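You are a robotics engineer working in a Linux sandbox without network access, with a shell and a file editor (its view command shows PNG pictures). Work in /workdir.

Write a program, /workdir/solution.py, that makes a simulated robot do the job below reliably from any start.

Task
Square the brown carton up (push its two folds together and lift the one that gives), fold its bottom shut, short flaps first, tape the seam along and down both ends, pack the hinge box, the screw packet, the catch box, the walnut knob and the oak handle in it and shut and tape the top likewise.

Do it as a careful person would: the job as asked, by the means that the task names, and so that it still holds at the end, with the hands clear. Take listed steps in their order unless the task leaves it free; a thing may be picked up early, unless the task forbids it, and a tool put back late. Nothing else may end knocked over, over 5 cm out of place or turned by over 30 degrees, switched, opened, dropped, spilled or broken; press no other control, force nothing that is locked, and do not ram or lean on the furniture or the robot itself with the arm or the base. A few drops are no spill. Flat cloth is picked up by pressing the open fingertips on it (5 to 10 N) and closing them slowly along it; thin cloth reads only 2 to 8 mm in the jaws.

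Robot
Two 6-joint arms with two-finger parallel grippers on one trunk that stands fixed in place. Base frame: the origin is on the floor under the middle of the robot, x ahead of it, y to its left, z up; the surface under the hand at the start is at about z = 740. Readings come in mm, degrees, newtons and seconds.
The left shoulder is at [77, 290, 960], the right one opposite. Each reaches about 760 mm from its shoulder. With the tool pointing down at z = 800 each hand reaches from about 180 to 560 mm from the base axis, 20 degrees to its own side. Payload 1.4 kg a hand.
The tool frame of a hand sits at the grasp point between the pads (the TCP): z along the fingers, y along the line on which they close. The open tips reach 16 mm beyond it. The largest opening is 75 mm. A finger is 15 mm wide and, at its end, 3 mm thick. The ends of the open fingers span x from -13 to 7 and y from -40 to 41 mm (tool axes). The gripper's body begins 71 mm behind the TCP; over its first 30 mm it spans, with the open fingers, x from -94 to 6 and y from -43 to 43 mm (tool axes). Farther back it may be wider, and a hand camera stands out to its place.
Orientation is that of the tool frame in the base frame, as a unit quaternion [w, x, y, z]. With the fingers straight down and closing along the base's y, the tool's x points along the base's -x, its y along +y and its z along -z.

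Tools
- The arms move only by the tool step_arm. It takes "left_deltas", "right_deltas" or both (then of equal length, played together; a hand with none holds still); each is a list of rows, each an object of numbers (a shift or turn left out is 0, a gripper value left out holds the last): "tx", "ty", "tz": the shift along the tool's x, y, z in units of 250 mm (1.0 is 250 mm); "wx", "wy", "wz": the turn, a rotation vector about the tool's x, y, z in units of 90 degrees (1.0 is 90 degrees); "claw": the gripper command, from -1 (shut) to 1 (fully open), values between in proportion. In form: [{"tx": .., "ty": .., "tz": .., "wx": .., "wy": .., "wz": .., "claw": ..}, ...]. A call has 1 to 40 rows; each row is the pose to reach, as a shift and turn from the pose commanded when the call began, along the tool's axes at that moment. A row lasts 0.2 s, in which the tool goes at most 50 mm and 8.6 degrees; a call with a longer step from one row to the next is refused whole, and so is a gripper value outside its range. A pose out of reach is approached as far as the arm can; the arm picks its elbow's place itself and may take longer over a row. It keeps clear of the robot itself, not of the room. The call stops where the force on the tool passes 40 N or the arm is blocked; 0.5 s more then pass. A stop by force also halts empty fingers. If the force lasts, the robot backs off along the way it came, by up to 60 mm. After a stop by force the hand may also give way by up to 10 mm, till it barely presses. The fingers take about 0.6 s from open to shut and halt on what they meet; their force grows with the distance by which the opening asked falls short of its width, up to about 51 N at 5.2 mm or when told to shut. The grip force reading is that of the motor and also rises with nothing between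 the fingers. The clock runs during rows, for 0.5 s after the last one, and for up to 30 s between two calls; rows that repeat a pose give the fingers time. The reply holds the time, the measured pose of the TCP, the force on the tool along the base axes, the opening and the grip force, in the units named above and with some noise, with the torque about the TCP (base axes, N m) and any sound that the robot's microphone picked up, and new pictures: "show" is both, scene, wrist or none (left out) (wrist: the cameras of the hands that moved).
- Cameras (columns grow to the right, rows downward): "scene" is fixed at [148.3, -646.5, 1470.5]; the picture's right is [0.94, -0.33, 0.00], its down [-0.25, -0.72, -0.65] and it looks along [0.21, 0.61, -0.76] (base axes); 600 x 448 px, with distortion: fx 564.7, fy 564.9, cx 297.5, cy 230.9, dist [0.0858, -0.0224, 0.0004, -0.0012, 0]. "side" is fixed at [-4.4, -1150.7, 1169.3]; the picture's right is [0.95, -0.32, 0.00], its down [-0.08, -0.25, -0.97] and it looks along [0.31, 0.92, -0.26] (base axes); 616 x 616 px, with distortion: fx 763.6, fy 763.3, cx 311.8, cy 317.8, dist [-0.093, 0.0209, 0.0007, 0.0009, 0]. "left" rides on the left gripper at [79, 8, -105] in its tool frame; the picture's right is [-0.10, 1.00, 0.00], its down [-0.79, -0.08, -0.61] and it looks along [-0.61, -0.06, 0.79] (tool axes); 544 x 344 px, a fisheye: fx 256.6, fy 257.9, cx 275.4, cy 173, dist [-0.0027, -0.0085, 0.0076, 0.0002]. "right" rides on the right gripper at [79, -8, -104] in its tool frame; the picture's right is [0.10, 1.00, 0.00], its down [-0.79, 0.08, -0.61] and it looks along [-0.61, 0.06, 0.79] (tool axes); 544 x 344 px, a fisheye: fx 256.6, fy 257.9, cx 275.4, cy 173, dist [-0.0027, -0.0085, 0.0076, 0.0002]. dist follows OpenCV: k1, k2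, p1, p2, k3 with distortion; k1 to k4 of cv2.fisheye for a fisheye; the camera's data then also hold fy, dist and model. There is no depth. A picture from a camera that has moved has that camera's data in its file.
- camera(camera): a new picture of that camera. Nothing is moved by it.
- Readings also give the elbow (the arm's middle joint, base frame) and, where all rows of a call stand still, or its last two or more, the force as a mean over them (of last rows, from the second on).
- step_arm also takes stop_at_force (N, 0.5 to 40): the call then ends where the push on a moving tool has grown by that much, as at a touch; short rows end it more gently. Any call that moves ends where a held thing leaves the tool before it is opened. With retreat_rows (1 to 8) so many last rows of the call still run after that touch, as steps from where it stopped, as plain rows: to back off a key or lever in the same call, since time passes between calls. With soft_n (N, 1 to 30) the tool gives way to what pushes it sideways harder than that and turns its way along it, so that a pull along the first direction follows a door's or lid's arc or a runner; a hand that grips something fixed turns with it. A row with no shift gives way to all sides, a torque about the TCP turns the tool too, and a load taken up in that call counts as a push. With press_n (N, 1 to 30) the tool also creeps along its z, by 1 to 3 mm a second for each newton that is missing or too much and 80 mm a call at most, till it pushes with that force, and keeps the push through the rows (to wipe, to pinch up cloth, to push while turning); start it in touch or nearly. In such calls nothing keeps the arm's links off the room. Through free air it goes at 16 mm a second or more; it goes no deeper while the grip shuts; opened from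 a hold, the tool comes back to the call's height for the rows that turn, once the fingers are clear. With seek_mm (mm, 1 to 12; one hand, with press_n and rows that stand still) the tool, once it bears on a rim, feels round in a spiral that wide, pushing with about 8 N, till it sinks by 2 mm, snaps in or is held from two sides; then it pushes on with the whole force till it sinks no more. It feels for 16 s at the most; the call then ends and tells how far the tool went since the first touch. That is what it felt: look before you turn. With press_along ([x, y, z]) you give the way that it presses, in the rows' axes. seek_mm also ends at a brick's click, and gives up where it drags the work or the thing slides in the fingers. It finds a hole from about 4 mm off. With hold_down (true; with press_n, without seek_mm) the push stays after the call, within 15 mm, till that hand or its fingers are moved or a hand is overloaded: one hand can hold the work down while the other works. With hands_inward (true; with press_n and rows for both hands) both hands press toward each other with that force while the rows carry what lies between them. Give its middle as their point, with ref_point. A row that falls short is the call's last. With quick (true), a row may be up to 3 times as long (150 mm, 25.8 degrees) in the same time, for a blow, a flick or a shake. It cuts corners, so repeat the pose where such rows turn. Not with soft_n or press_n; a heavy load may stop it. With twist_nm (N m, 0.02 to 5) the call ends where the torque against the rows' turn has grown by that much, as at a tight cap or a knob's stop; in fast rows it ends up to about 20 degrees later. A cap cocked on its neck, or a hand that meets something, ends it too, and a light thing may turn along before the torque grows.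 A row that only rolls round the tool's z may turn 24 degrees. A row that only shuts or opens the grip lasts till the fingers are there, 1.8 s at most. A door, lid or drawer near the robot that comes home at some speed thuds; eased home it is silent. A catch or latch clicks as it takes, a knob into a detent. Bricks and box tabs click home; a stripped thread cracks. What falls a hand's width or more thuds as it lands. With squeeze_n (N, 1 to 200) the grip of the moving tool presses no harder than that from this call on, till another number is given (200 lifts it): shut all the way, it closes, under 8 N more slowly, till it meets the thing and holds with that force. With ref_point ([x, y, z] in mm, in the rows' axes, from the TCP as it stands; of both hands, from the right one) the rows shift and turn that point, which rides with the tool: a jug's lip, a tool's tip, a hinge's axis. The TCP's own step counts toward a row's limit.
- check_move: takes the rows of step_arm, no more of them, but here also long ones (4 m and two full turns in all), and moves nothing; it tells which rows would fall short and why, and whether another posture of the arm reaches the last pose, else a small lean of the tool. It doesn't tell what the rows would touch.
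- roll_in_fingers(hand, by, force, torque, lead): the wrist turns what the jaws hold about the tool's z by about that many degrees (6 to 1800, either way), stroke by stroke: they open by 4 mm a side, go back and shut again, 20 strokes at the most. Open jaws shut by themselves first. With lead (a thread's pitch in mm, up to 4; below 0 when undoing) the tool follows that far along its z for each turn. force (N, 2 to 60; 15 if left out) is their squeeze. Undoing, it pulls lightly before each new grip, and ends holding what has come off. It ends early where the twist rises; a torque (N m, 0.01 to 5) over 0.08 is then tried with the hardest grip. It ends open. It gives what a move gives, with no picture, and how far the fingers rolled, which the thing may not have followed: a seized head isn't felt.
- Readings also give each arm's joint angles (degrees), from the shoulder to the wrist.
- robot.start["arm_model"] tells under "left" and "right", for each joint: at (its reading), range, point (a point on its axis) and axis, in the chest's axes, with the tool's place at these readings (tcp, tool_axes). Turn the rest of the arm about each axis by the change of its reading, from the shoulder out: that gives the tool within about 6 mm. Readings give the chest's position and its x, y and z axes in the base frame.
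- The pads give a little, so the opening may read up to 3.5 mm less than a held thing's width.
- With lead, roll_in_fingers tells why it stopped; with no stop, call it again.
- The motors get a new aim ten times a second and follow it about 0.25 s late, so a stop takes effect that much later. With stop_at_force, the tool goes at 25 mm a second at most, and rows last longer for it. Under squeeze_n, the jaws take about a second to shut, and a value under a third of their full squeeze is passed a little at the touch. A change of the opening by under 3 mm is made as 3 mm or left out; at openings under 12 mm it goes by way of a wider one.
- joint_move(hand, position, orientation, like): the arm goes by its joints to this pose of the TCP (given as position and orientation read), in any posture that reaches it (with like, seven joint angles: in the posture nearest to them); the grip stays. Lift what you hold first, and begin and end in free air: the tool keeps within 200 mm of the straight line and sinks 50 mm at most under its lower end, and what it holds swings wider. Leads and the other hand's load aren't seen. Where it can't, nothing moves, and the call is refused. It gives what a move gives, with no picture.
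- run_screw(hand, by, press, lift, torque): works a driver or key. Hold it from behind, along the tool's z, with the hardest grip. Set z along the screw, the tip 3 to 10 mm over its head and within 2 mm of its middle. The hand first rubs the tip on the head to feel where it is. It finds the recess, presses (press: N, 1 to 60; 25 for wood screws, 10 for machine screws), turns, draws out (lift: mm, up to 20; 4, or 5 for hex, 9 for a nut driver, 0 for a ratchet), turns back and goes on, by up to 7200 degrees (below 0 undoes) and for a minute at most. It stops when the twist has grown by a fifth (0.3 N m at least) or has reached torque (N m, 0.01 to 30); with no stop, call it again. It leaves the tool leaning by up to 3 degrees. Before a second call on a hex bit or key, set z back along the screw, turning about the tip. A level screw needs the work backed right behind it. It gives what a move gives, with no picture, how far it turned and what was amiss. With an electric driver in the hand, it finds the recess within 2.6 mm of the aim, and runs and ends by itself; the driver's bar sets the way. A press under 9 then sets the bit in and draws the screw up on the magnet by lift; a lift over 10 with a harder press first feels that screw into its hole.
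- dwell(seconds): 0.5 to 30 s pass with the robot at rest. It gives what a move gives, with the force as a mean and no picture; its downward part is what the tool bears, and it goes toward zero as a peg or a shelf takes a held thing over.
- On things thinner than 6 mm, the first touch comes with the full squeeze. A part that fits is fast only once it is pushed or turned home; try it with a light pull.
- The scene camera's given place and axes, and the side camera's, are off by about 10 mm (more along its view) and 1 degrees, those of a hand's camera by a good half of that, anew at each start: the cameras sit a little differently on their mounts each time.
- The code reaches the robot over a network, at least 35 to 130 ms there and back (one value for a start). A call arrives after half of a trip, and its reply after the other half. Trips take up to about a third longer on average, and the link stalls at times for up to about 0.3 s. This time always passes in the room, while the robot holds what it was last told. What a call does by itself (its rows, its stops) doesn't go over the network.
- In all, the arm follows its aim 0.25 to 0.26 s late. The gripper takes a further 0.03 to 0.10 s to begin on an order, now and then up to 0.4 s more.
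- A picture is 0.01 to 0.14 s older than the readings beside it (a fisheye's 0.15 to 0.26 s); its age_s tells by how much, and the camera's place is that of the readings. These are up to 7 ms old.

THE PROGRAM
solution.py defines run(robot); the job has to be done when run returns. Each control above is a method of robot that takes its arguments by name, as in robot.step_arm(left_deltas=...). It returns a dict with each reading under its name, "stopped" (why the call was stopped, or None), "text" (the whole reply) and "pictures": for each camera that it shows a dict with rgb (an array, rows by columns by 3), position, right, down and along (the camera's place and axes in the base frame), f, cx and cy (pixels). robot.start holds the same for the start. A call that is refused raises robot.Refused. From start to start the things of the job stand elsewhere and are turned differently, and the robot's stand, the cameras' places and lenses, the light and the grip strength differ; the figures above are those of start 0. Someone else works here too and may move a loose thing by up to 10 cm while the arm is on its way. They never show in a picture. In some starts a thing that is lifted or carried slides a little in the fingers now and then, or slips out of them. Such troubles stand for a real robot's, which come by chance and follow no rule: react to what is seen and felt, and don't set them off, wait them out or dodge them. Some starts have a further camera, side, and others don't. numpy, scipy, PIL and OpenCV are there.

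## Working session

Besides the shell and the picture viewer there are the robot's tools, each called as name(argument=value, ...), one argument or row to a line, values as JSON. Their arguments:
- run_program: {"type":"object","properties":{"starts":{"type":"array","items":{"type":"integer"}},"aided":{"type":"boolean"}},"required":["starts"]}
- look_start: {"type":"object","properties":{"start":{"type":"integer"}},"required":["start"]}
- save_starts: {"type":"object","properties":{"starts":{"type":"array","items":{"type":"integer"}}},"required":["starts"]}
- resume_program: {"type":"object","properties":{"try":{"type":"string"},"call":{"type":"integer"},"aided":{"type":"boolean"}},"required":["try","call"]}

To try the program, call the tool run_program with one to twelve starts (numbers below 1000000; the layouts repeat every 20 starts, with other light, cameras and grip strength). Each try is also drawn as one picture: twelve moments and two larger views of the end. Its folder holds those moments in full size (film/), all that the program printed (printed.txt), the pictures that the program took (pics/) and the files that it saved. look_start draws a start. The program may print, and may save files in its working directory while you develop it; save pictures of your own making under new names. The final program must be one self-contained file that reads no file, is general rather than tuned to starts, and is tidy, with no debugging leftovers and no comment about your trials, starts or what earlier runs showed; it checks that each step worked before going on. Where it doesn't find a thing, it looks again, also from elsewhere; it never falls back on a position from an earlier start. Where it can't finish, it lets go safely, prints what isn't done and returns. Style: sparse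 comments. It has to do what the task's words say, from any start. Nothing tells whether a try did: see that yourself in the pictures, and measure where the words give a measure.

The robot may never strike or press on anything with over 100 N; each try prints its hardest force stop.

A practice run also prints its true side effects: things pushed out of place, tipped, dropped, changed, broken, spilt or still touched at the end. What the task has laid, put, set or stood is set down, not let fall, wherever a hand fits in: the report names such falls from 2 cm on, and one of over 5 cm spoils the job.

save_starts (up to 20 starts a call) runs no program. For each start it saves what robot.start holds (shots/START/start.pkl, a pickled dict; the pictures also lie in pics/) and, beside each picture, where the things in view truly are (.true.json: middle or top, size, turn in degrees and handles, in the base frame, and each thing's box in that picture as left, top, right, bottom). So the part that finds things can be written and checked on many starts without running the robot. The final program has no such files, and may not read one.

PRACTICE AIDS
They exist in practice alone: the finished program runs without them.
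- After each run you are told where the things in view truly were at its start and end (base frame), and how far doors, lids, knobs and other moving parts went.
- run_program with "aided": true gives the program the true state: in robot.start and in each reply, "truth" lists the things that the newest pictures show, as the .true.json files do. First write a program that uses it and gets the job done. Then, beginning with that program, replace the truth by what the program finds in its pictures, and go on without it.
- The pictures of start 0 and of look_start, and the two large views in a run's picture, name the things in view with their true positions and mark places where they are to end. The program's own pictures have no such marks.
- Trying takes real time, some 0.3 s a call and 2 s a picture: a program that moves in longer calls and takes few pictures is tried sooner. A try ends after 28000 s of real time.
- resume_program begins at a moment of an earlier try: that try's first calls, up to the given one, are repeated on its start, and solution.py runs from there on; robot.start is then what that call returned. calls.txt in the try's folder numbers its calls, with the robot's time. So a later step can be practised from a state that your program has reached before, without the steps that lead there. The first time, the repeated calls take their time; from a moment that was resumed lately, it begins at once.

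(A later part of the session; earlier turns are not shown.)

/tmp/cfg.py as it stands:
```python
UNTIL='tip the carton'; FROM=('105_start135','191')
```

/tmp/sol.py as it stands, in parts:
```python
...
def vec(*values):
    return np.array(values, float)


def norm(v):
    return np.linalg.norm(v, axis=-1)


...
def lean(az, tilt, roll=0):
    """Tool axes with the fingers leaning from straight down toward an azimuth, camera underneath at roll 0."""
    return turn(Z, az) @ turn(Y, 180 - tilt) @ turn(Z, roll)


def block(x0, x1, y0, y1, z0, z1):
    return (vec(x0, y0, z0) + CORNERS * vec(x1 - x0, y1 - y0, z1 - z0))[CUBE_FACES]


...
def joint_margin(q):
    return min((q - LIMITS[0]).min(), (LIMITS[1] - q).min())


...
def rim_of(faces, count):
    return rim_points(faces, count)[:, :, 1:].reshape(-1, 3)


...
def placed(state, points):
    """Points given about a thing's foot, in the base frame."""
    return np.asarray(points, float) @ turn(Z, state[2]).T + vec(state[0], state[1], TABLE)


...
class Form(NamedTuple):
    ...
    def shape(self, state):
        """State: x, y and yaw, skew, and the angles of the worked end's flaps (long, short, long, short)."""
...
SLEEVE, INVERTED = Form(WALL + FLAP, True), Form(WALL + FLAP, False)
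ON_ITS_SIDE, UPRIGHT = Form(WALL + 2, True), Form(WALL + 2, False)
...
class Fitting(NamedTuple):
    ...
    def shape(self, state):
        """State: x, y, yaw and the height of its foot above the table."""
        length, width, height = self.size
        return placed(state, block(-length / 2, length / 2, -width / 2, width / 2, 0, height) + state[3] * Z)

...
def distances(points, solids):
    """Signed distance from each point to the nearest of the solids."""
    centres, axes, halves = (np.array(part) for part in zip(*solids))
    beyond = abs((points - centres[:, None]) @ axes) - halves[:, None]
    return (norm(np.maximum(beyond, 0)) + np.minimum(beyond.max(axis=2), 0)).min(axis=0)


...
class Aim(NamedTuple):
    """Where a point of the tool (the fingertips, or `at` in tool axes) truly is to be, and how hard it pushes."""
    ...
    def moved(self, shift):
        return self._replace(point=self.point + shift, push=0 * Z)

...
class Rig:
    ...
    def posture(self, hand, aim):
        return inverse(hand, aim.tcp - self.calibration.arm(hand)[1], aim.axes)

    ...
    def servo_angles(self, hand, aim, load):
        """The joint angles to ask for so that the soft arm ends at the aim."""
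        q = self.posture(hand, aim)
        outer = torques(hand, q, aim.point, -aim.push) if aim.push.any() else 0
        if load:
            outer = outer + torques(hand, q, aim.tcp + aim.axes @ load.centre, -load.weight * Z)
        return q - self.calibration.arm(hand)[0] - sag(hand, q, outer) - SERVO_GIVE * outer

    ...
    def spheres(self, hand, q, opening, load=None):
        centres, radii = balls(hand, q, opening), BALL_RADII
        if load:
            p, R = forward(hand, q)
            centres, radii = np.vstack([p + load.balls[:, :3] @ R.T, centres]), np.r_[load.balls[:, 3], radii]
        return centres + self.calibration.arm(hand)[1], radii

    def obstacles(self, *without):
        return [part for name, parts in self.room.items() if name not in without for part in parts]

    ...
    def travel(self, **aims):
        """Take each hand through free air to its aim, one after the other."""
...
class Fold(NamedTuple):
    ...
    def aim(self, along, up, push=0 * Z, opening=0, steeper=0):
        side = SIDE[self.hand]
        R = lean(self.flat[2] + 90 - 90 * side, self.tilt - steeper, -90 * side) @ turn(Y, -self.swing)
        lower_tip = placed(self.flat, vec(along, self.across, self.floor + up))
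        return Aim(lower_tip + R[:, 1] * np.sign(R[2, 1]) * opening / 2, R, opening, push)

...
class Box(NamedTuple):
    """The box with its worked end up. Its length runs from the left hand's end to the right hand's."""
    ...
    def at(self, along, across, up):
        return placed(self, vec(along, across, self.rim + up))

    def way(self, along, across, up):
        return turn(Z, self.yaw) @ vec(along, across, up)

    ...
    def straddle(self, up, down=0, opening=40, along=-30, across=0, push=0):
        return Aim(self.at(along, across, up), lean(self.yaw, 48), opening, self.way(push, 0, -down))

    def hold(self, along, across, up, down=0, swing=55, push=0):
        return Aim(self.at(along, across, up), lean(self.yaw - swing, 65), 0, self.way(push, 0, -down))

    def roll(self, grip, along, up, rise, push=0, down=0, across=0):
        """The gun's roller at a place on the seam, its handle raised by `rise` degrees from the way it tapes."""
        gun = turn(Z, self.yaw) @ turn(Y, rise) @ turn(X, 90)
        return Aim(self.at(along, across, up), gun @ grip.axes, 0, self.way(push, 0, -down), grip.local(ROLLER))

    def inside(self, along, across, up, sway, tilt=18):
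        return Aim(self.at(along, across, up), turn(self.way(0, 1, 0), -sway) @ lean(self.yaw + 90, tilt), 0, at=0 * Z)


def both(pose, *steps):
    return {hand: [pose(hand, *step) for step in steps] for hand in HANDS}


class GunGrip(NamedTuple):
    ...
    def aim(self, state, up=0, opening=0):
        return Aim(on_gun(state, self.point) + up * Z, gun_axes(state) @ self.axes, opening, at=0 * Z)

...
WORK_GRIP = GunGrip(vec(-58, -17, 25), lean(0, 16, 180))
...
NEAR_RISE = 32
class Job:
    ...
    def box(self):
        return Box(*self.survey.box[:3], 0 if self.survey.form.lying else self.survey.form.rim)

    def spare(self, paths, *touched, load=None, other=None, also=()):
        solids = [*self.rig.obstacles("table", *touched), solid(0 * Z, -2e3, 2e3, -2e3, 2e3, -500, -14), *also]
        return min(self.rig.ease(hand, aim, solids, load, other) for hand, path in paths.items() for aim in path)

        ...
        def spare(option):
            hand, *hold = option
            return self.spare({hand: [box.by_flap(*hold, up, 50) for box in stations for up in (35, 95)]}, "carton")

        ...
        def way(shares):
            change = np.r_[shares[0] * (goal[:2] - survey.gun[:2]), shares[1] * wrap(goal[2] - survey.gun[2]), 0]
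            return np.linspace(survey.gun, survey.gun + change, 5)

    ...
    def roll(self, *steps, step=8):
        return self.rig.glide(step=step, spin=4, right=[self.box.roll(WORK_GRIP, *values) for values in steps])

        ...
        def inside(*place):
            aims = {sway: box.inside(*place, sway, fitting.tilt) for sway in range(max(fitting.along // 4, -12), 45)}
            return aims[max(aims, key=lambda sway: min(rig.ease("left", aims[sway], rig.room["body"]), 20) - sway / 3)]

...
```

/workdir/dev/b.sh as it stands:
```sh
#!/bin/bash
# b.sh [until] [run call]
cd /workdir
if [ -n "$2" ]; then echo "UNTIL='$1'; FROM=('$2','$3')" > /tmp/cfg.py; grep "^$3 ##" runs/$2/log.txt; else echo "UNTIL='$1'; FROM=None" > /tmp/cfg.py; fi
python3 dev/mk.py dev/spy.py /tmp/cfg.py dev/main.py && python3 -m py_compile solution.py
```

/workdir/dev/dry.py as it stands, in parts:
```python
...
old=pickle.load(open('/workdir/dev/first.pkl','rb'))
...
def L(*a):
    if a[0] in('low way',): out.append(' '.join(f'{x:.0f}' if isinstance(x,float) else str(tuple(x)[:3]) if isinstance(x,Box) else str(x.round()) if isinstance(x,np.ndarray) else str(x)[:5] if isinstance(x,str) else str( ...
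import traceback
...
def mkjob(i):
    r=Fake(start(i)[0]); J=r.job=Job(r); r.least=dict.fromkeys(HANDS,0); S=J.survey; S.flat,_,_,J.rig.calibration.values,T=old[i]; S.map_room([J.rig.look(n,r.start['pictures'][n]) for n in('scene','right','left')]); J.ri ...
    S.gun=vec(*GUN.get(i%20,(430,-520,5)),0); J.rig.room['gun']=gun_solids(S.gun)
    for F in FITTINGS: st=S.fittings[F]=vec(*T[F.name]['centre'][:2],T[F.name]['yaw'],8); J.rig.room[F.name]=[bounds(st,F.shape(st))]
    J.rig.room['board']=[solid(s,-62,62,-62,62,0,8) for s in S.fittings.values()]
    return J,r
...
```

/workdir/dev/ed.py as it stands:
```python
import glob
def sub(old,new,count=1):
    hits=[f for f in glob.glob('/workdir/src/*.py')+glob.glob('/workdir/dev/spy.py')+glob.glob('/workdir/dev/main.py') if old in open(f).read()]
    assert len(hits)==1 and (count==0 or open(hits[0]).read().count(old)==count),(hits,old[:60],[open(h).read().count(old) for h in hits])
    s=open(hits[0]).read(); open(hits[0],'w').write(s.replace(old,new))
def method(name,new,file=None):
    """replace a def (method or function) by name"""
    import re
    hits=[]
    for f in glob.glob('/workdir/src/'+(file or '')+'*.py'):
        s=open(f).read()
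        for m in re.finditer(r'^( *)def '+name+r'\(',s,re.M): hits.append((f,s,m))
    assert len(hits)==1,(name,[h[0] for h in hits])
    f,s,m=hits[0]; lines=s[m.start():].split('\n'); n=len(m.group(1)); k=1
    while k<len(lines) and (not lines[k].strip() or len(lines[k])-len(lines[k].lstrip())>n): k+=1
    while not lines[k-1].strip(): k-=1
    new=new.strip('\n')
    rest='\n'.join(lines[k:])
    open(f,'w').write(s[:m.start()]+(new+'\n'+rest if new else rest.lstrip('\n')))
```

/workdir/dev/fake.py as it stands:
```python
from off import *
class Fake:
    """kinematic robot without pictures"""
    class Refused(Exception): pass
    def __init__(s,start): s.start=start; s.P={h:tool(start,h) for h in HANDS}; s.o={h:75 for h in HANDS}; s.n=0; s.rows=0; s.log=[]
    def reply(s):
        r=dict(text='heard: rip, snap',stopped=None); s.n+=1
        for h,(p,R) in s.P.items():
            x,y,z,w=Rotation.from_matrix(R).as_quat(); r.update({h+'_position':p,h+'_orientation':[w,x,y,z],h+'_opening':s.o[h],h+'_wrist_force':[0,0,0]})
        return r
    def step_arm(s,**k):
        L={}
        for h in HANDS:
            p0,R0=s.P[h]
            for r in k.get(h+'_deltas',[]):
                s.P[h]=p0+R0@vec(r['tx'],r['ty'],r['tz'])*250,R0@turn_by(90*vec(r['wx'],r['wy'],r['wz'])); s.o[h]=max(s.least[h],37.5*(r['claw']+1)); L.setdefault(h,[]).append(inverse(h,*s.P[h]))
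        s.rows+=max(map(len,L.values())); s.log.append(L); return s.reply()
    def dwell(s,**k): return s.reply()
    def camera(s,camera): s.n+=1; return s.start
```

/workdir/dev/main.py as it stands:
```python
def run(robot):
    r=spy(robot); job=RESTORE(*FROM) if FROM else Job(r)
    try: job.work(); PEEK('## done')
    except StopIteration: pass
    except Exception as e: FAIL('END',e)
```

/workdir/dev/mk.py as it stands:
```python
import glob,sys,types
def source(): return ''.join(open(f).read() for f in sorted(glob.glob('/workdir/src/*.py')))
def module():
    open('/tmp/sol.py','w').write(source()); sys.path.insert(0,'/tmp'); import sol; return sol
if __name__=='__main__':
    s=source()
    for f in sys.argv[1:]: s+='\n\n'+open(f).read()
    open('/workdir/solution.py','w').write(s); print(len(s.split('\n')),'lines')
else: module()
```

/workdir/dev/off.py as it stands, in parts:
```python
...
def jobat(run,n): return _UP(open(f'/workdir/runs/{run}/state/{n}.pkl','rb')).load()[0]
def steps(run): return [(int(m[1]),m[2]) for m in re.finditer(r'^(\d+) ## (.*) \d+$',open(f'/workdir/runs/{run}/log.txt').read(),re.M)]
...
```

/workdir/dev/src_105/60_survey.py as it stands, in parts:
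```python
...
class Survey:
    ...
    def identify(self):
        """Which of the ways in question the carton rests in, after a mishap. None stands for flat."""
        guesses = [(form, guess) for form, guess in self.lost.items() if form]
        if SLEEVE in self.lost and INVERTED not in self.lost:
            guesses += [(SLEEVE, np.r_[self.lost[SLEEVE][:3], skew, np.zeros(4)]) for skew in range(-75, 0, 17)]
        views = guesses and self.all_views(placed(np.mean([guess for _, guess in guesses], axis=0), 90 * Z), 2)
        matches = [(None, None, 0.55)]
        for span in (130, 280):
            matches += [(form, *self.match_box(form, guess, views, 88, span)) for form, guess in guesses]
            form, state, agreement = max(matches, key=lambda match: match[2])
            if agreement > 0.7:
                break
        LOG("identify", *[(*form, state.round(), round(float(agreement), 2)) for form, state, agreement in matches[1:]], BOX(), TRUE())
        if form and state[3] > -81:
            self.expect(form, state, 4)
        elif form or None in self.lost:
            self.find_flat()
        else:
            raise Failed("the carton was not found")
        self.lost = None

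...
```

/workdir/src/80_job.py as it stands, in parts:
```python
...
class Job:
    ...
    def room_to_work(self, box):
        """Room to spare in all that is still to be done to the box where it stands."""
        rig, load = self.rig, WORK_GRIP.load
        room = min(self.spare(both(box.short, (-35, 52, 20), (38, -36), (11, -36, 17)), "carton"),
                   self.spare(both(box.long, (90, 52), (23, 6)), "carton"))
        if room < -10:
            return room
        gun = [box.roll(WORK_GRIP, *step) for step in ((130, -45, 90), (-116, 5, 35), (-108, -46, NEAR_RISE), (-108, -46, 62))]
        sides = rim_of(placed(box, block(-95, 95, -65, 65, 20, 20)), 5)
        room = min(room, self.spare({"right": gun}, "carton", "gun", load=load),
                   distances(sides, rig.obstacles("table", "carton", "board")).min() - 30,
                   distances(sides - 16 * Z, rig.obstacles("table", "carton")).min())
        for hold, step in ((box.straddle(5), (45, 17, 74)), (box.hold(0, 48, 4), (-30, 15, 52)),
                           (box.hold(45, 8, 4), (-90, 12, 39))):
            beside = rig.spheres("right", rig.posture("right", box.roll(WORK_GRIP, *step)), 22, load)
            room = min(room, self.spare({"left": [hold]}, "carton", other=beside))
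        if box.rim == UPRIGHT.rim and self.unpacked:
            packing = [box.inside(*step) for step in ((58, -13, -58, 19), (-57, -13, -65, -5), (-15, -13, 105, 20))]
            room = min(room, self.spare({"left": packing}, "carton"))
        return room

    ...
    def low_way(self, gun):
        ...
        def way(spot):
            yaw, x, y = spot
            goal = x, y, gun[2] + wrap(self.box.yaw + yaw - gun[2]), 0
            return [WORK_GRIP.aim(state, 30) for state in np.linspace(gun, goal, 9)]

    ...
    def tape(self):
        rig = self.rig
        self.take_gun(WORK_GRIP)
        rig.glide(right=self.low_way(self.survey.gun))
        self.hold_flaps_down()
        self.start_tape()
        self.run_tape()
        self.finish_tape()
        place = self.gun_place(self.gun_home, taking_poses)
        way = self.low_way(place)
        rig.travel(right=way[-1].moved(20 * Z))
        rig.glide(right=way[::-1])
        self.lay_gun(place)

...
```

View /workdir/v/m.png

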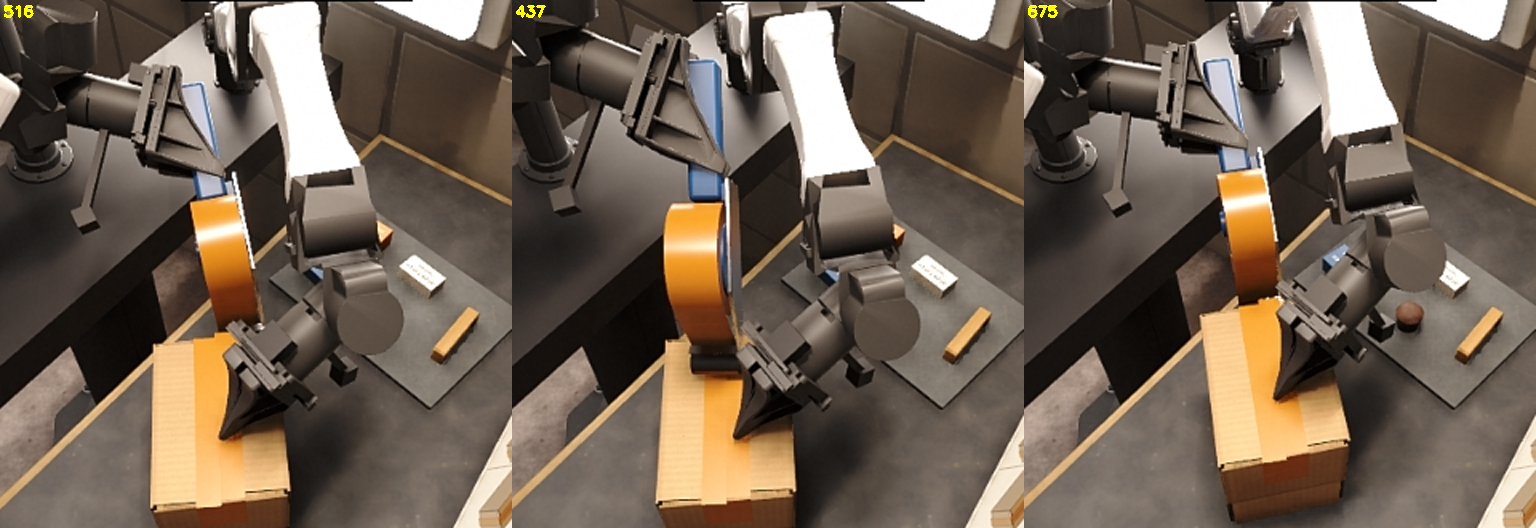

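```bash
cd /workdir; sed -n 1,83p src/20_arm.py; cat > /tmp/c.py <<'E'
from off import *
import sol; sol.LOG=lambda *a:None
rows=[]
for f in sorted(glob.glob('/workdir/runs/079_start54')+glob.glob('/workdir/runs/10[05]_*')+glob.glob('/workdir/runs/089_*')+glob.glob('/workdir/runs/115_*')):
    run=f.split('/')[-1]
    for n,s in steps(run):
        if s.startswith('tape the'):
            try: J=jobat(run,n)
            except Exception as e: continue
            J.wariness=0; b=J.box; rig=J.rig; out=[]
            for st in ((-68,15,43),(-80,12,41),(-90,12,39),(-104,5,35),(-108,-20,32)):
                c,r=rig.spheres('right',rig.posture('right',b.roll(WORK_GRIP,*st)),22,WORK_GRIP.load)
                C,R=rig.spheres('left',rig.posture('left',b.hold(45,8,4)),0)
                D=norm(C[:,None]-c)-r-R[:,None]; i,j=np.unravel_index(D.argmin(),D.shape)
                out.append((round(D.min()),int(i-len(C)),int(j)))
            rows.append((min(o[0] for o in out),run,n,vec(*b).round(),out))
for r in sorted(rows,key=lambda r:r[0])[:14]: print(*r)
print(len(rows),np.percentile([r[0] for r in rows],[25,50,75]))
E
dev/py /tmp/c.py
```

```text
# ---------------------------------------------------------------- arm kinematics

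SHOULDER = {"left": vec(60, 300, 960), "right": vec(60, -300, 960)}
UPPER, FORE, WRIST, FORE_BEND = 264, 252.2, 74, 13.76
GRASP_POINT = vec(44, 0, 166.3)
TIP = 16
LIMITS = np.array([[-140, -88, 22, -88, -88, -118], [140, 118, 175, 88, 88, 118]], float)
FLANGE = np.array([[0, 0, 1], [0, 1, 0], [-1, 0, 0]], float)


def chain(hand, q):
    """TCP, tool axes, and a point on each joint's axis with its direction."""
    out, side = heading(q[0])
    angles = np.radians([q[1], q[1] + q[2] - FORE_BEND, q[1] + q[2] + q[3]])
    links = vec(UPPER, FORE, WRIST)[:, None] * (np.sin(angles)[:, None] * out + np.cos(angles)[:, None] * Z)
    points = SHOULDER[hand] + np.cumsum([0 * out, 20 * out, *links, 0 * out], axis=0)
    pitched = turn(Z, q[0]) @ turn(Y, q[1] + q[2] + q[3] - 90)
    R = pitched @ turn(Z, q[4]) @ turn(X, q[5]) @ FLANGE
    return points[4] + R @ GRASP_POINT, R, points, np.array([Z, side, side, side, pitched[:, 2], R[:, 2]])


def forward(hand, q):
    return chain(hand, q)[:2]


def inverse(hand, p, R):
    """Joint angles for a pose; beyond reach the elbow angle runs on below its limit."""
    w = p - R @ GRASP_POINT - SHOULDER[hand]
    az = azimuth(w)
    m = turn(Z, -az) @ R @ FLANGE.T
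    pitch = np.arctan2(-m[2, 0], m[0, 0])
    r, z = np.hypot(w[0], w[1]) - 20 - WRIST * np.cos(pitch), w[2] + WRIST * np.sin(pitch)
    excess = max(0, np.hypot(r, z) - (UPPER + FORE - 1))
    d = max(np.hypot(r, z) - excess, 20)
    lift = np.degrees(np.arctan2(r, z) - np.arccos((UPPER ** 2 + d * d - FORE ** 2) / (2 * UPPER * d)))
    elbow = 180 + FORE_BEND - np.degrees(np.arccos((UPPER ** 2 + FORE ** 2 - d * d) / (2 * UPPER * FORE)))
    return vec(az, lift, elbow - excess, wrap(np.degrees(pitch) + 90 - lift - elbow),
               np.degrees(np.arcsin(np.clip(m[1, 0], -1, 1))), np.degrees(np.arctan2(-m[1, 2], m[1, 1])))


def joint_margin(q):
    return min((q - LIMITS[0]).min(), (LIMITS[1] - q).min())


FINGER_BALLS = np.array([[0, 2, 12, 4], [-5, 4, -10, 9], [-15, 7, -34, 14], [-48, 5, -48, 12], [-4, 13, -61, 10],
                         [-80, 6, -66, 13]], float)
HAND_BALLS = np.array([[-12, 26, -88, 17], [-12, -26, -88, 17], [-75, 26, -88, 17], [-75, -26, -88, 17],
                       [-40, 0, -130, 30], [82, 0, -114, 17]], float)
ARM_RADII = vec(35, 37, 52, 35, 35, 35, 55, 42, 42, 42, 55, 50)
BALL_RADII = np.r_[FINGER_BALLS[:, 3], FINGER_BALLS[:, 3], HAND_BALLS[:, 3], ARM_RADII]


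def balls(hand, q, opening):
    """Centres of spheres that cover an arm, from the fingertips to its foot."""
    p, R, points, axes = chain(hand, q)
    finger = FINGER_BALLS[:, :3] + opening / 2 * Y
    t = vec(0, 0.25, 0.5, 0.75)[:, None]
    return np.vstack([p + np.vstack([finger, finger * (1, -1, 1), HAND_BALLS[:, :3]]) @ R.T,
                      points[4] + 10 * axes[4], points[4] + 66 * axes[4], points[3] + t * (points[2] - points[3]),
                      points[2] + t * (points[1] - points[2]), points[1], points[0] - 60 * Z])


SERVO_GIVE = np.degrees(1 / vec(320, 380, 330, 13.5, 13.5, 11))
GEAR_GIVE = vec(0.04, 0.04, 0.06, 0.3, 0.3, 0.3)
GEAR_PLAY = vec(0.08, 0, 0, 0.1, 0.1, 0.1)


def torques(hand, q, point, force):
    _, _, points, axes = chain(hand, q)
    return np.cross(axes, point - points) @ force / 1000


def sag(hand, q, outer=0):
    """How far the joints yield beyond their encoders to the arm's weight and to outer torques."""
    _, R, points, axes = chain(hand, q)
    centres = np.array([(points[1] + points[2]) / 2, (points[2] + points[3]) / 2, (points[3] + points[4]) / 2,
                        points[4] + 20 * R[:, 2], points[4] + R @ vec(10, 0, 80)])
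    weights = np.triu(np.ones((6, 5)), -1) * vec(12, 9, 4.5, 4, 7)
    moments = np.einsum("jm,jmk->jk", weights, centres - points[:, None]) / 1000
    torque = outer + axes[:, 1] * moments[:, 0] - axes[:, 0] * moments[:, 1]
    return GEAR_GIVE * torque + GEAR_PLAY * np.tanh(torque / 0.1)
-12 115_start135 573 [ 418. -169.  -53.  162.] [(37, -8, 8), (34, -7, 1), (22, -6, 0), (0, -6, 0), (-12, -6, 0)]
3 115_start135 407 [ 411. -174.  -52.  162.] [(40, -17, 7), (36, -6, 0), (23, -6, 0), (5, -6, 0), (3, -6, 0)]
16 115_start135 484 [ 414. -174.  -49.  162.] [(40, -17, 7), (43, -10, 3), (32, -6, 0), (16, -6, 0), (18, -6, 0)]
18 079_start54 165 [ 387. -172.  -49.  162.] [(40, -17, 7), (39, -6, 0), (29, -6, 0), (18, -6, 0), (27, -6, 0)]
21 105_start134 176 [ 397. -179.  -48.  162.] [(40, -17, 7), (43, -10, 3), (34, -6, 0), (21, -6, 0), (25, -6, 0)]
22 105_start133 176 [ 411. -185.  -48.  162.] [(40, -17, 7), (44, -10, 3), (43, -6, 0), (26, -6, 0), (22, -6, 0)]
24 115_start135 318 [ 410. -179.  -48.  162.] [(40, -17, 7), (44, -10, 3), (38, -6, 0), (24, -6, 0), (27, -6, 0)]
26 089_start110 148 [ 394. -185.  -49.  162.] [(40, -17, 7), (44, -10, 3), (40, -6, 0), (26, -6, 0), (30, -6, 0)]
27 089_start116 199 [ 413. -139.  -44.  162.] [(40, -17, 7), (44, -10, 3), (35, -6, 0), (27, -6, 0), (38, -6, 0)]
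27 105_start133 407 [432. -89. -44.  99.] [(32, -7, 0), (29, -6, 0), (27, -6, 0), (33, -5, 0), (50, -5, 0)]
29 089_start114 428 [411. -60. -44.  99.] [(32, -7, 0), (33, -6, 0), (31, -5, 0), (29, -5, 0), (39, -4, 0)]
30 089_start110 366 [424. -71. -44.  99.] [(31, -7, 0), (31, -6, 0), (30, -6, 0), (30, -5, 0), (45, -4, 0)]
30 105_start135 191 [ 397. -202.  -50.  162.] [(40, -17, 7), (44, -10, 3), (47, -10, 3), (32, -6, 0), (30, -6, 0)]
30 105_start137 436 [429. -67. -44.  99.] [(33, -7, 0), (34, -6, 0), (34, -5, 0), (30, -5, 0), (41, -4, 0)]
57 [30. 39. 40.]
```

```bash
cd /workdir; cat > /tmp/c.py <<'E'
from off import *
import sol; sol.LOG=lambda *a:None
for run,n in [('115_start135',573),('115_start135',407),('115_start135',318),('079_start54',165),('105_start134',176),('105_start133',176),('089_start116',199),('105_start133',407),('089_start114',428),('105_start137',436),('105_start139',179-15)]:
    if run=='105_start139': n=[k for k,s in steps(run) if s.startswith('tape')][0]
    J=jobat(run,n); J.wariness=0; b=J.box; rig=J.rig; out=[]
    for along,swing,tilt in ((45,55,65),(45,65,65),(45,75,65),(45,85,65),(45,75,55),(60,65,65)):
        h=Aim(b.at(along,8,4),lean(b.yaw-swing,tilt),0,b.way(-2.5,0,-18)); g=99
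        C,R=rig.spheres('left',rig.posture('left',h),0)
        for st in ((-68,15,43),(-90,12,39),(-104,5,35),(-108,-20,32),(-108,-42,32),(-108,-42,60)):
            c,r=rig.spheres('right',rig.posture('right',b.roll(WORK_GRIP,*st)),22,WORK_GRIP.load)
            g=min(g,(norm(C[-8:,None]-c)-r-R[-8:,None]).min())
        out.append((round(g),round(J.spare({'left':[h]},'carton','gun')),round(joint_margin(rig.servo_angles('left',h,None)))))
    print(run,vec(*b).round(),out)
E
dev/py /tmp/c.py
```

```text
115_start135 [ 418. -169.  -53.  162.] [(-12, 7, 8), (-8, -88, -40), (-6, -189, -91), (-7, -288, -140), (-16, -197, -95), (-9, -114, -53)]
115_start135 [ 411. -174.  -52.  162.] [(3, 28, 18), (6, -67, -30), (7, -167, -79), (7, -268, -130), (-3, -180, -86), (4, -95, -43)]
115_start135 [ 410. -179.  -48.  162.] [(24, 44, 26), (26, -42, -17), (29, -137, -64), (29, -240, -116), (18, -159, -76), (25, -71, -31)]
079_start54 [ 387. -172.  -49.  162.] [(18, 57, 32), (21, -28, -10), (23, -125, -58), (24, -228, -110), (13, -144, -68), (20, -56, -24)]
105_start134 [ 397. -179.  -48.  162.] [(21, 44, 26), (23, -44, -18), (25, -140, -66), (26, -243, -117), (15, -160, -76), (22, -72, -32)]
105_start133 [ 411. -185.  -48.  162.] [(22, 27, 18), (25, -62, -27), (27, -156, -74), (27, -259, -126), (17, -178, -85), (24, -90, -41)]
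089_start116 [ 413. -139.  -44.  162.] [(27, 71, 39), (29, 2, 5), (31, -99, -45), (31, -202, -97), (21, -121, -56), (27, -32, -12)]
105_start133 [432. -89. -44.  99.] [(27, 72, 40), (7, 49, 28), (9, -64, -28), (8, -166, -79), (0, -68, -30), (4, 24, 16)]
089_start114 [411. -60. -44.  99.] [(29, 59, 39), (10, 59, 37), (2, -27, -9), (2, -125, -59), (-6, -24, -8), (2, 57, 33)]
105_start137 [429. -67. -44.  99.] [(30, 68, 38), (12, 61, 35), (6, -23, -8), (6, -123, -57), (-3, -23, -8), (5, 59, 34)]
105_start139 [ 369. -162.  -47.  162.] [(53, 75, 41), (45, 64, 36), (50, -12, -2), (51, -115, -54), (39, -41, -17), (43, 57, 32)]
```

```bash
cd /workdir; cat > /tmp/w.py <<'E'
from dry import *
def parts(J,box):
    rig,load=J.rig,WORK_GRIP.load; o=[]
    o.append(J.spare(both(box.short, (-35, 52, 20), (38, -36), (11, -36, 17)), "carton")); o.append(J.spare(both(box.long, (90, 52), (23, 6)), "carton"))
    if min(o)<-10: return o
    gun = [box.roll(WORK_GRIP, *step) for step in ((130, -45, 90), (-116, 5, 35), (-108, -46, NEAR_RISE), (-108, -46, 62))]
    sides = rim_of(placed(box, block(-95, 95, -65, 65, 20, 20)), 5)
    o+=[J.spare({"right": [g]}, "carton", "gun", load=load) for g in gun]
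    o.append(min(distances(sides, rig.obstacles("table", "carton", "board")).min() - 30,distances(sides - 16 * Z, rig.obstacles("table", "carton")).min()))
    for hold, step,m in ((box.straddle(5), (45, 17, 74),0), (box.hold(0, 48, 4), (-30, 15, 52),0),(box.hold(45, 8, 4), (-90, 12, 39),0)):
        beside = rig.spheres("right", rig.posture("right", box.roll(WORK_GRIP, *step)), 22, load)
        o.append(J.spare({"left": [hold]}, "carton", other=beside)-m)
    c,r=rig.spheres("right", rig.posture("right", box.roll(WORK_GRIP, -107,-5,34)), 22, load)
    o.append(J.spare({"left": [hold]}, "carton", other=(c,r+16)))
    if box.rim == UPRIGHT.rim:
        o.append(J.spare({"left": [box.inside(*step) for step in ((58, -13, -58, 19), (-57, -13, -65, -5), (-15, -13, 105, 20))]}, "carton"))
    return o
for i in (0,4,9,11,15):
    J,r=mkjob(i)
    for form in (INVERTED,UPRIGHT):
        for yaw in (-40,-44,-48):
            best=max(((min(p:=parts(J,Box(x,y,yaw,form.rim))),x,y,vec(*p).round()) for x in range(370,460,20) for y in range(-200,-10,20)),key=lambda t:t[0])
            print(i,form.rim,yaw,round(best[0]),*best[1:3],str(best[3]).replace('.',''))
E
PYTHONUNBUFFERED=1 dev/py /tmp/w.py | tr -s ' '
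```

```text
0 162 -40 17 410 -100 [19 56 62 39 37 66 17 39 22 39 32]
0 162 -44 22 390 -120 [22 45 67 29 27 64 41 39 22 34 26]
0 162 -48 20 370 -160 [22 33 60 21 20 57 59 39 22 34 21]
0 99 -40 17 410 -100 [19 34 40 38 19 45 17 39 22 41 39 22]
0 99 -44 19 410 -100 [31 29 50 37 19 52 19 39 22 37 29 27]
0 99 -48 19 390 -100 [30 19 50 27 19 52 40 39 22 31 19 32]
4 162 -40 22 410 -80 [23 56 71 32 30 72 37 39 22 32 22]
4 162 -44 22 390 -120 [22 45 67 29 27 64 61 39 22 34 26]
4 162 -48 20 370 -160 [22 33 60 21 20 57 59 39 22 34 21]
4 99 -40 19 430 -80 [28 42 30 47 21 52 19 39 22 40 34 27]
4 99 -44 19 410 -100 [31 29 50 37 19 52 41 39 22 37 29 27]
4 99 -48 19 390 -100 [30 19 50 27 19 52 54 39 22 31 19 32]
9 162 -40 15 390 -80 [17 50 62 17 15 71 24 39 22 41 29]
9 162 -44 22 390 -120 [22 45 67 29 27 64 31 39 22 34 26]
9 162 -48 20 370 -160 [22 33 60 21 20 57 25 39 22 34 21]
9 99 -40 15 390 -80 [17 27 41 16 15 50 24 39 22 41 39 21]
9 99 -44 19 390 -120 [22 22 50 28 19 42 31 39 22 41 39 22]
9 99 -48 19 390 -100 [30 19 50 27 19 52 31 39 22 31 19 32]
11 162 -40 15 390 -80 [17 50 63 17 15 71 21 39 22 41 29]
11 162 -44 22 390 -120 [22 45 67 29 27 64 28 39 22 34 26]
11 162 -48 20 370 -160 [22 33 60 21 20 57 55 39 22 34 21]
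11 99 -40 15 390 -80 [17 27 41 16 15 50 21 39 22 41 39 21]
11 99 -44 19 390 -120 [22 22 50 28 19 42 28 39 22 41 39 22]
11 99 -48 19 390 -100 [30 19 50 27 19 52 28 39 22 31 19 32]
15 162 -40 22 410 -80 [23 56 73 32 30 72 43 39 22 32 22]
15 162 -44 22 390 -120 [22 45 67 29 27 64 78 39 22 34 26]
15 162 -48 20 370 -160 [22 33 60 21 20 57 59 39 22 34 21]
15 99 -40 21 430 -60 [33 43 50 45 21 52 23 39 22 40 25 32]
15 99 -44 19 410 -100 [31 29 50 37 19 52 60 39 22 37 29 27]
15 99 -48 19 390 -100 [30 19 50 27 19 52 60 39 22 31 19 32]
```

```bash
cd /workdir; cat > /tmp/e.py <<'E'
from ed import *
sub('''        for hold, step in ((box.straddle(5), (45, 17, 74)), (box.hold(0, 48, 4), (-30, 15, 52)),
                           (box.hold(45, 8, 4), (-90, 12, 39))):
            beside = rig.spheres("right", rig.posture("right", box.roll(WORK_GRIP, *step)), 22, load)
            room = min(room, self.spare({"left": [hold]}, "carton", other=beside))
''','''        for hold, step, margin in ((box.straddle(5), (45, 17, 74), 0), (box.hold(0, 48, 4), (-30, 15, 52), 0),
                                   (box.hold(45, 8, 4), (-107, -5, 34), 18)):
            centres, radii = rig.spheres("right", rig.posture("right", box.roll(WORK_GRIP, *step)), 22, load)
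            room = min(room, self.spare({"left": [hold]}, "carton", other=(centres, radii + margin)))
''')
sub('''            return [WORK_GRIP.aim(state, 30) for state in np.linspace(gun, goal, 9)]''','''            return [WORK_GRIP.aim(state, 46) for state in np.linspace(gun, goal, 9)]''')
sub('''        rig.travel(right=way[-1].moved(20 * Z))
''','''        rig.travel(right=way[-1])
''')
sub('state[3] > -81','state[3] > -84')
E
dev/py /tmp/e.py; sed -i "s/in('low way',)/in('workplace',)/" dev/dry.py; (PYTHONUNBUFFERED=1 dev/py dev/dry.py 0 1 2 3 4 5 6 8 9 10 > /tmp/d1.txt 2>&1 &) ; PYTHONUNBUFFERED=1 dev/py dev/dry.py 11 12 13 14 15 16 17 18 19 > /tmp/d2.txt 2>&1; sleep 15; cat /tmp/d1.txt /tmp/d2.txt | cut -c1-200
```

```text
0 8 s 285 3556 | workp (390, -120, -44) 22 | workp (410, -100, -44) 19
1 7 s 255 3346 | workp (390, -120, -44) 22 | workp (410, -100, -44) 19
Traceback (most recent call last):
  File "/workdir/dev/dry.py", line 2, in <module>
    from fake import *
  File "/workdir/dev/fake.py", line 1, in <module>
    from off import *
  File "/workdir/dev/off.py", line 3, in <module>
    np.set_printoptions(precision=1,suppress=True,linewidth=200)
    ^^
NameError: name 'np' is not defined
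```

```bash
cd /workdir; PYTHONUNBUFFERED=1 dev/py dev/dry.py 11 12 13 14 15 16 17 18 19 7 > /tmp/d2.txt 2>&1; cat /tmp/d1.txt /tmp/d2.txt | cut -c1-260
```

```text
0 8 s 285 3556 | workp (390, -120, -44) 22 | workp (410, -100, -44) 19
1 7 s 255 3346 | workp (390, -120, -44) 22 | workp (410, -100, -44) 19
2 8 s 286 3551 | workp (390, -120, -44) 22 | workp (410, -100, -44) 19
3 8 s 285 3516 | workp (390, -120, -44) 22 | workp (410, -100, -44) 19
4 8 s 284 3558 | workp (390, -120, -44) 22 | workp (410, -100, -44) 19
5 8 s 287 3572 | workp (390, -120, -44) 22 | workp (410, -100, -44) 19
6 8 s 274 3419 | workp (390, -120, -44) 22 | workp (410, -100, -44) 19
8 9 s 269 3495 | workp (390, -120, -44) 22 | workp (410, -100, -44) 19 | askew oak handle
9 8 s 298 3632 | workp (390, -120, -44) 22 | workp (390, -120, -44) 19
10 8 s 279 3460 | workp (390, -120, -44) 22 | workp (410, -100, -44) 19
11 8 s 285 3491 | workp (390, -120, -44) 22 | workp (390, -120, -44) 19
12 7 s 279 3464 | workp (390, -120, -44) 22 | workp (410, -100, -44) 19
13 9 s 285 3529 | workp (390, -120, -44) 22 | workp (410, -100, -44) 19
14 9 s 297 3634 | workp (390, -120, -44) 22 | workp (410, -100, -44) 19
15 8 s 285 3553 | workp (390, -120, -44) 22 | workp (410, -100, -44) 19
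16 8 s 297 3619 | workp (390, -120, -44) 22 | workp (410, -100, -44) 19
17 9 s 294 3637 | workp (390, -120, -44) 22 | workp (410, -100, -44) 19 | askew hinge box
18 8 s 285 3532 | workp (390, -120, -44) 22 | workp (410, -100, -44) 19
19 8 s 286 3548 | workp (370, -180, -48) 19 | workp (390, -120, -44) 15
7 51 s 129 2419 | workp (390, -120, -44) 22 | FAILED could not turn the tape gun [('work', 2197)]
```

look_start(
  start=7,
)

```text
clock: 0.0
left_position: [292.3, 412.9, 1022.2]
left_orientation: [-0.001, -0.001, 1.0, 0.004]
left_wrist_force: [0.2, -0.5, -0.7]
left_moment: [-0.01, 0.0, -0.02]
left_opening: 74.9
left_finger_force: 0.0
left_joint angles: [-21.9, 6.3, 0.0, 88.3, 85.3, 90.5, -21.8]
left_elbow: [106.1, 317.9, 1221.9]
right_position: [278.6, -184.0, 1012.6]
right_orientation: [-0.001, -0.001, 1.0, 0.002]
right_wrist_force: [-0.6, 0.6, -0.4]
right_moment: [0.02, 0.02, 0.03]
right_opening: 74.9
right_finger_force: 0.1
right_joint angles: [23.7, 3.6, 0.0, 93.5, 82.9, 89.8, 23.6]
right_elbow: [93.0, -285.1, 1223.1]
chest position: [-0.1, -0.0, 960.0]
chest axes: [[1.0, 0.0, 0.0], [0.0, 1.0, 0.0], [0.0, 0.0, 1.0]]
pictures: runs/116_start7/pics/000_scene.png, runs/116_start7/pics/000_right.png, runs/116_start7/pics/000_left.png, runs/116_start7/pics/000_side.png
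```

```bash
cd /workdir; python3 -c "
import cv2,numpy as np
a=cv2.imread('runs/116_start7/pics/000_scene.png');b=cv2.imread('runs/116_start7/pics/000_side.png')
a=cv2.resize(a,None,fx=616/a.shape[0],fy=616/a.shape[0]);b=cv2.resize(b,None,fx=616/b.shape[0],fy=616/b.shape[0])
cv2.imwrite('v/m.png',np.hstack([a,b]))"; cat > /tmp/s.py <<'E'
from dry import *
J,r=mkjob(7); S=J.survey; print(S.flat,S.placard,S.wall,S.gun); print({f.name:s for f,s in S.fittings.items()})
for i in range(20):
    print(i,old[i][0].round(),end=' ')
E
dev/py /tmp/s.py
```

```text
[ 342.1 -196.1 -150.8] [ 468.8 -374.3 -132.3] [ 675.2  232.2 -130.3] [  69. -518.  -21.    0.]
{'hinge box': array([650.,  -2., -41.,   8.]), 'screw packet': array([600., -81., -30.,   8.]), 'catch box': array([517., -20., -37.,   8.]), 'walnut knob': array([ 562.,   63., -125.,    8.]), 'oak handle': array([ 465.,   73., -119.,    8.])}
0 [ 328. -123.  -79.] 1 [ 416. -118.  -92.] 2 [ 393. -120.  -76.] 3 [ 392. -117.  -91.] 4 [ 355. -199.  -98.] 5 [ 409. -116.  -78.] 6 [ 450. -166.  -58.] 7 [ 342. -196. -151.] 8 [ 454. -180.  -91.] 9 [329. -48. -64.] 10 [ 390. -180. -111.] 11 [ 401. -113.  -78.] 12 [ 386. -135. -106.] 13 [ 461. -198. -104.] 14 [ 403. -205.  -74.] 15 [ 390. -119.  -77.] 16 [282. -50. -90.] 17 [ 418. -154. -100.] 18 [ 455. -145.  -86.] 19 [ 364. -167.  -84.] 
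```

View /workdir/v/m.png

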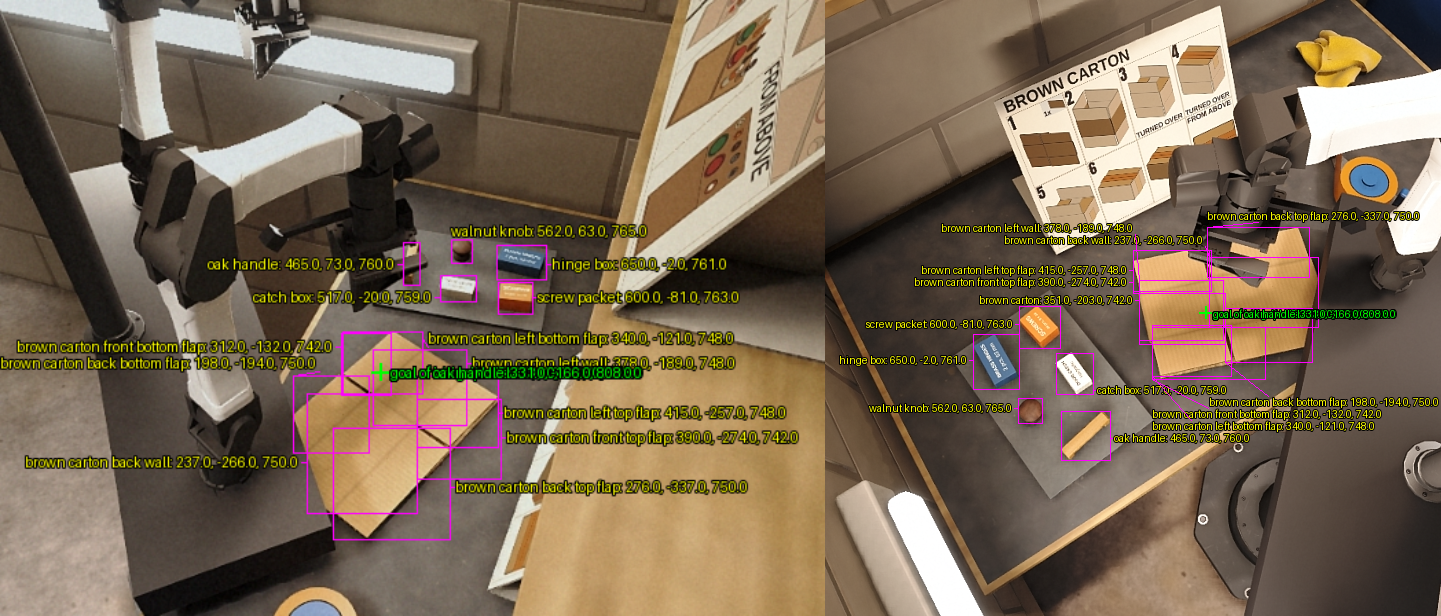

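```bash
cd /workdir; sed -i "s/in('workplace',)/in os.environ.get('K','workplace').split(',')/" dev/dry.py; K="shift,swing,flat goal,stances,room to square,pinch,bear" PYTHONUNBUFFERED=1 dev/py dev/dry.py 7 | tr '|' '\n' | head -30; ls -d runs/*start7 runs/*start27 2>/dev/null; python3 - <<'E'
import json
for j in (7,27):
  for c in ('scene','side','right','left'):
    for t in json.load(open(f'/workdir/shots/{j}/pics/000_{c}.true.json'))['things']:
        if 'carton' not in t['name'] and t['name'].split()[-1] not in('box','packet','knob','handle'): print(j,c,{k:t[k] for k in t if k!='box'})
E
```

```text
7 52 s 129 2419 
 room -69 
 flat [ 380 -190 -104] -50 
 stanc [(30, 45, 0, 13), (-15, 0, 40, -26)] 
 room -0 
 pinch (55, 35, -20) 24 
 shift [ 129 -543 -171  0] -71 (1, 0.5) [ 0 0 -1] 
 swing [ 70 -70  8 25  0] -7 
 shift [ 129 -543 189  0] -77 (1, 0.5) [ 0 0 -1] 
 swing [ -30 -100  20  25 -80] 12 
 shift [ 129 -543 189  0] -58 (1, 0.5) [ 0 0 -1] 
 swing [ 70 -100  8  25 -80] 9 
 shift [ 129 -543 189  0] -73 (1, 1) [ 0 0 -1] 
 swing [ -70 -100  20  25 -80] 5 
 shift [ 129 -543 189  0] -58 (1, 0.5) [ 0 0 -1] 
 swing [ 70 -100  8  25 -80] 9 
 shift [ 129 -543 189  0] -73 (1, 1) [ 0 0 -1] 
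 swing [ -70 -100  20  25 -80] 5 
 shift [ 129 -543 189  0] -58 (1, 0.5) [ 0 0 -1] 
 swing [ 70 -100  8  25 -80] 9 
 shift [ 129 -543 189  0] -73 (1, 1) [ 0 0 -1] 
 swing [ -70 -100  20  25 -80] 5 
 shift [ 129 -543 189  0] -58 (1, 0.5) [ 0 0 -1] 
 swing [ 70 -100  8  25 -80] 9 
 shift [ 129 -543 189  0] -73 (1, 1) [ 0 0 -1] 
 swing [ -70 -100  20  25 -80] 5 
 shift [ 129 -543 189  0] -58 (1, 0.5) [ 0 0 -1] 
 swing [ 70 -100  8  25 -80] 9 
 shift [ 129 -543 189  0] -73 (1, 1) [ 0 0 -1] 
 swing [ -70 -100  20  25 -80] 5 
runs/064_start7
runs/116_start7
```

```bash
cd /workdir; dev/b.sh; rm -rf dev/src_117; cp -r src dev/src_117; df -h /workdir | tail -1; du -sh runs
```

```text
2322 lines
/dev/vda        252G   15G   67G  19% /
12G	runs
```

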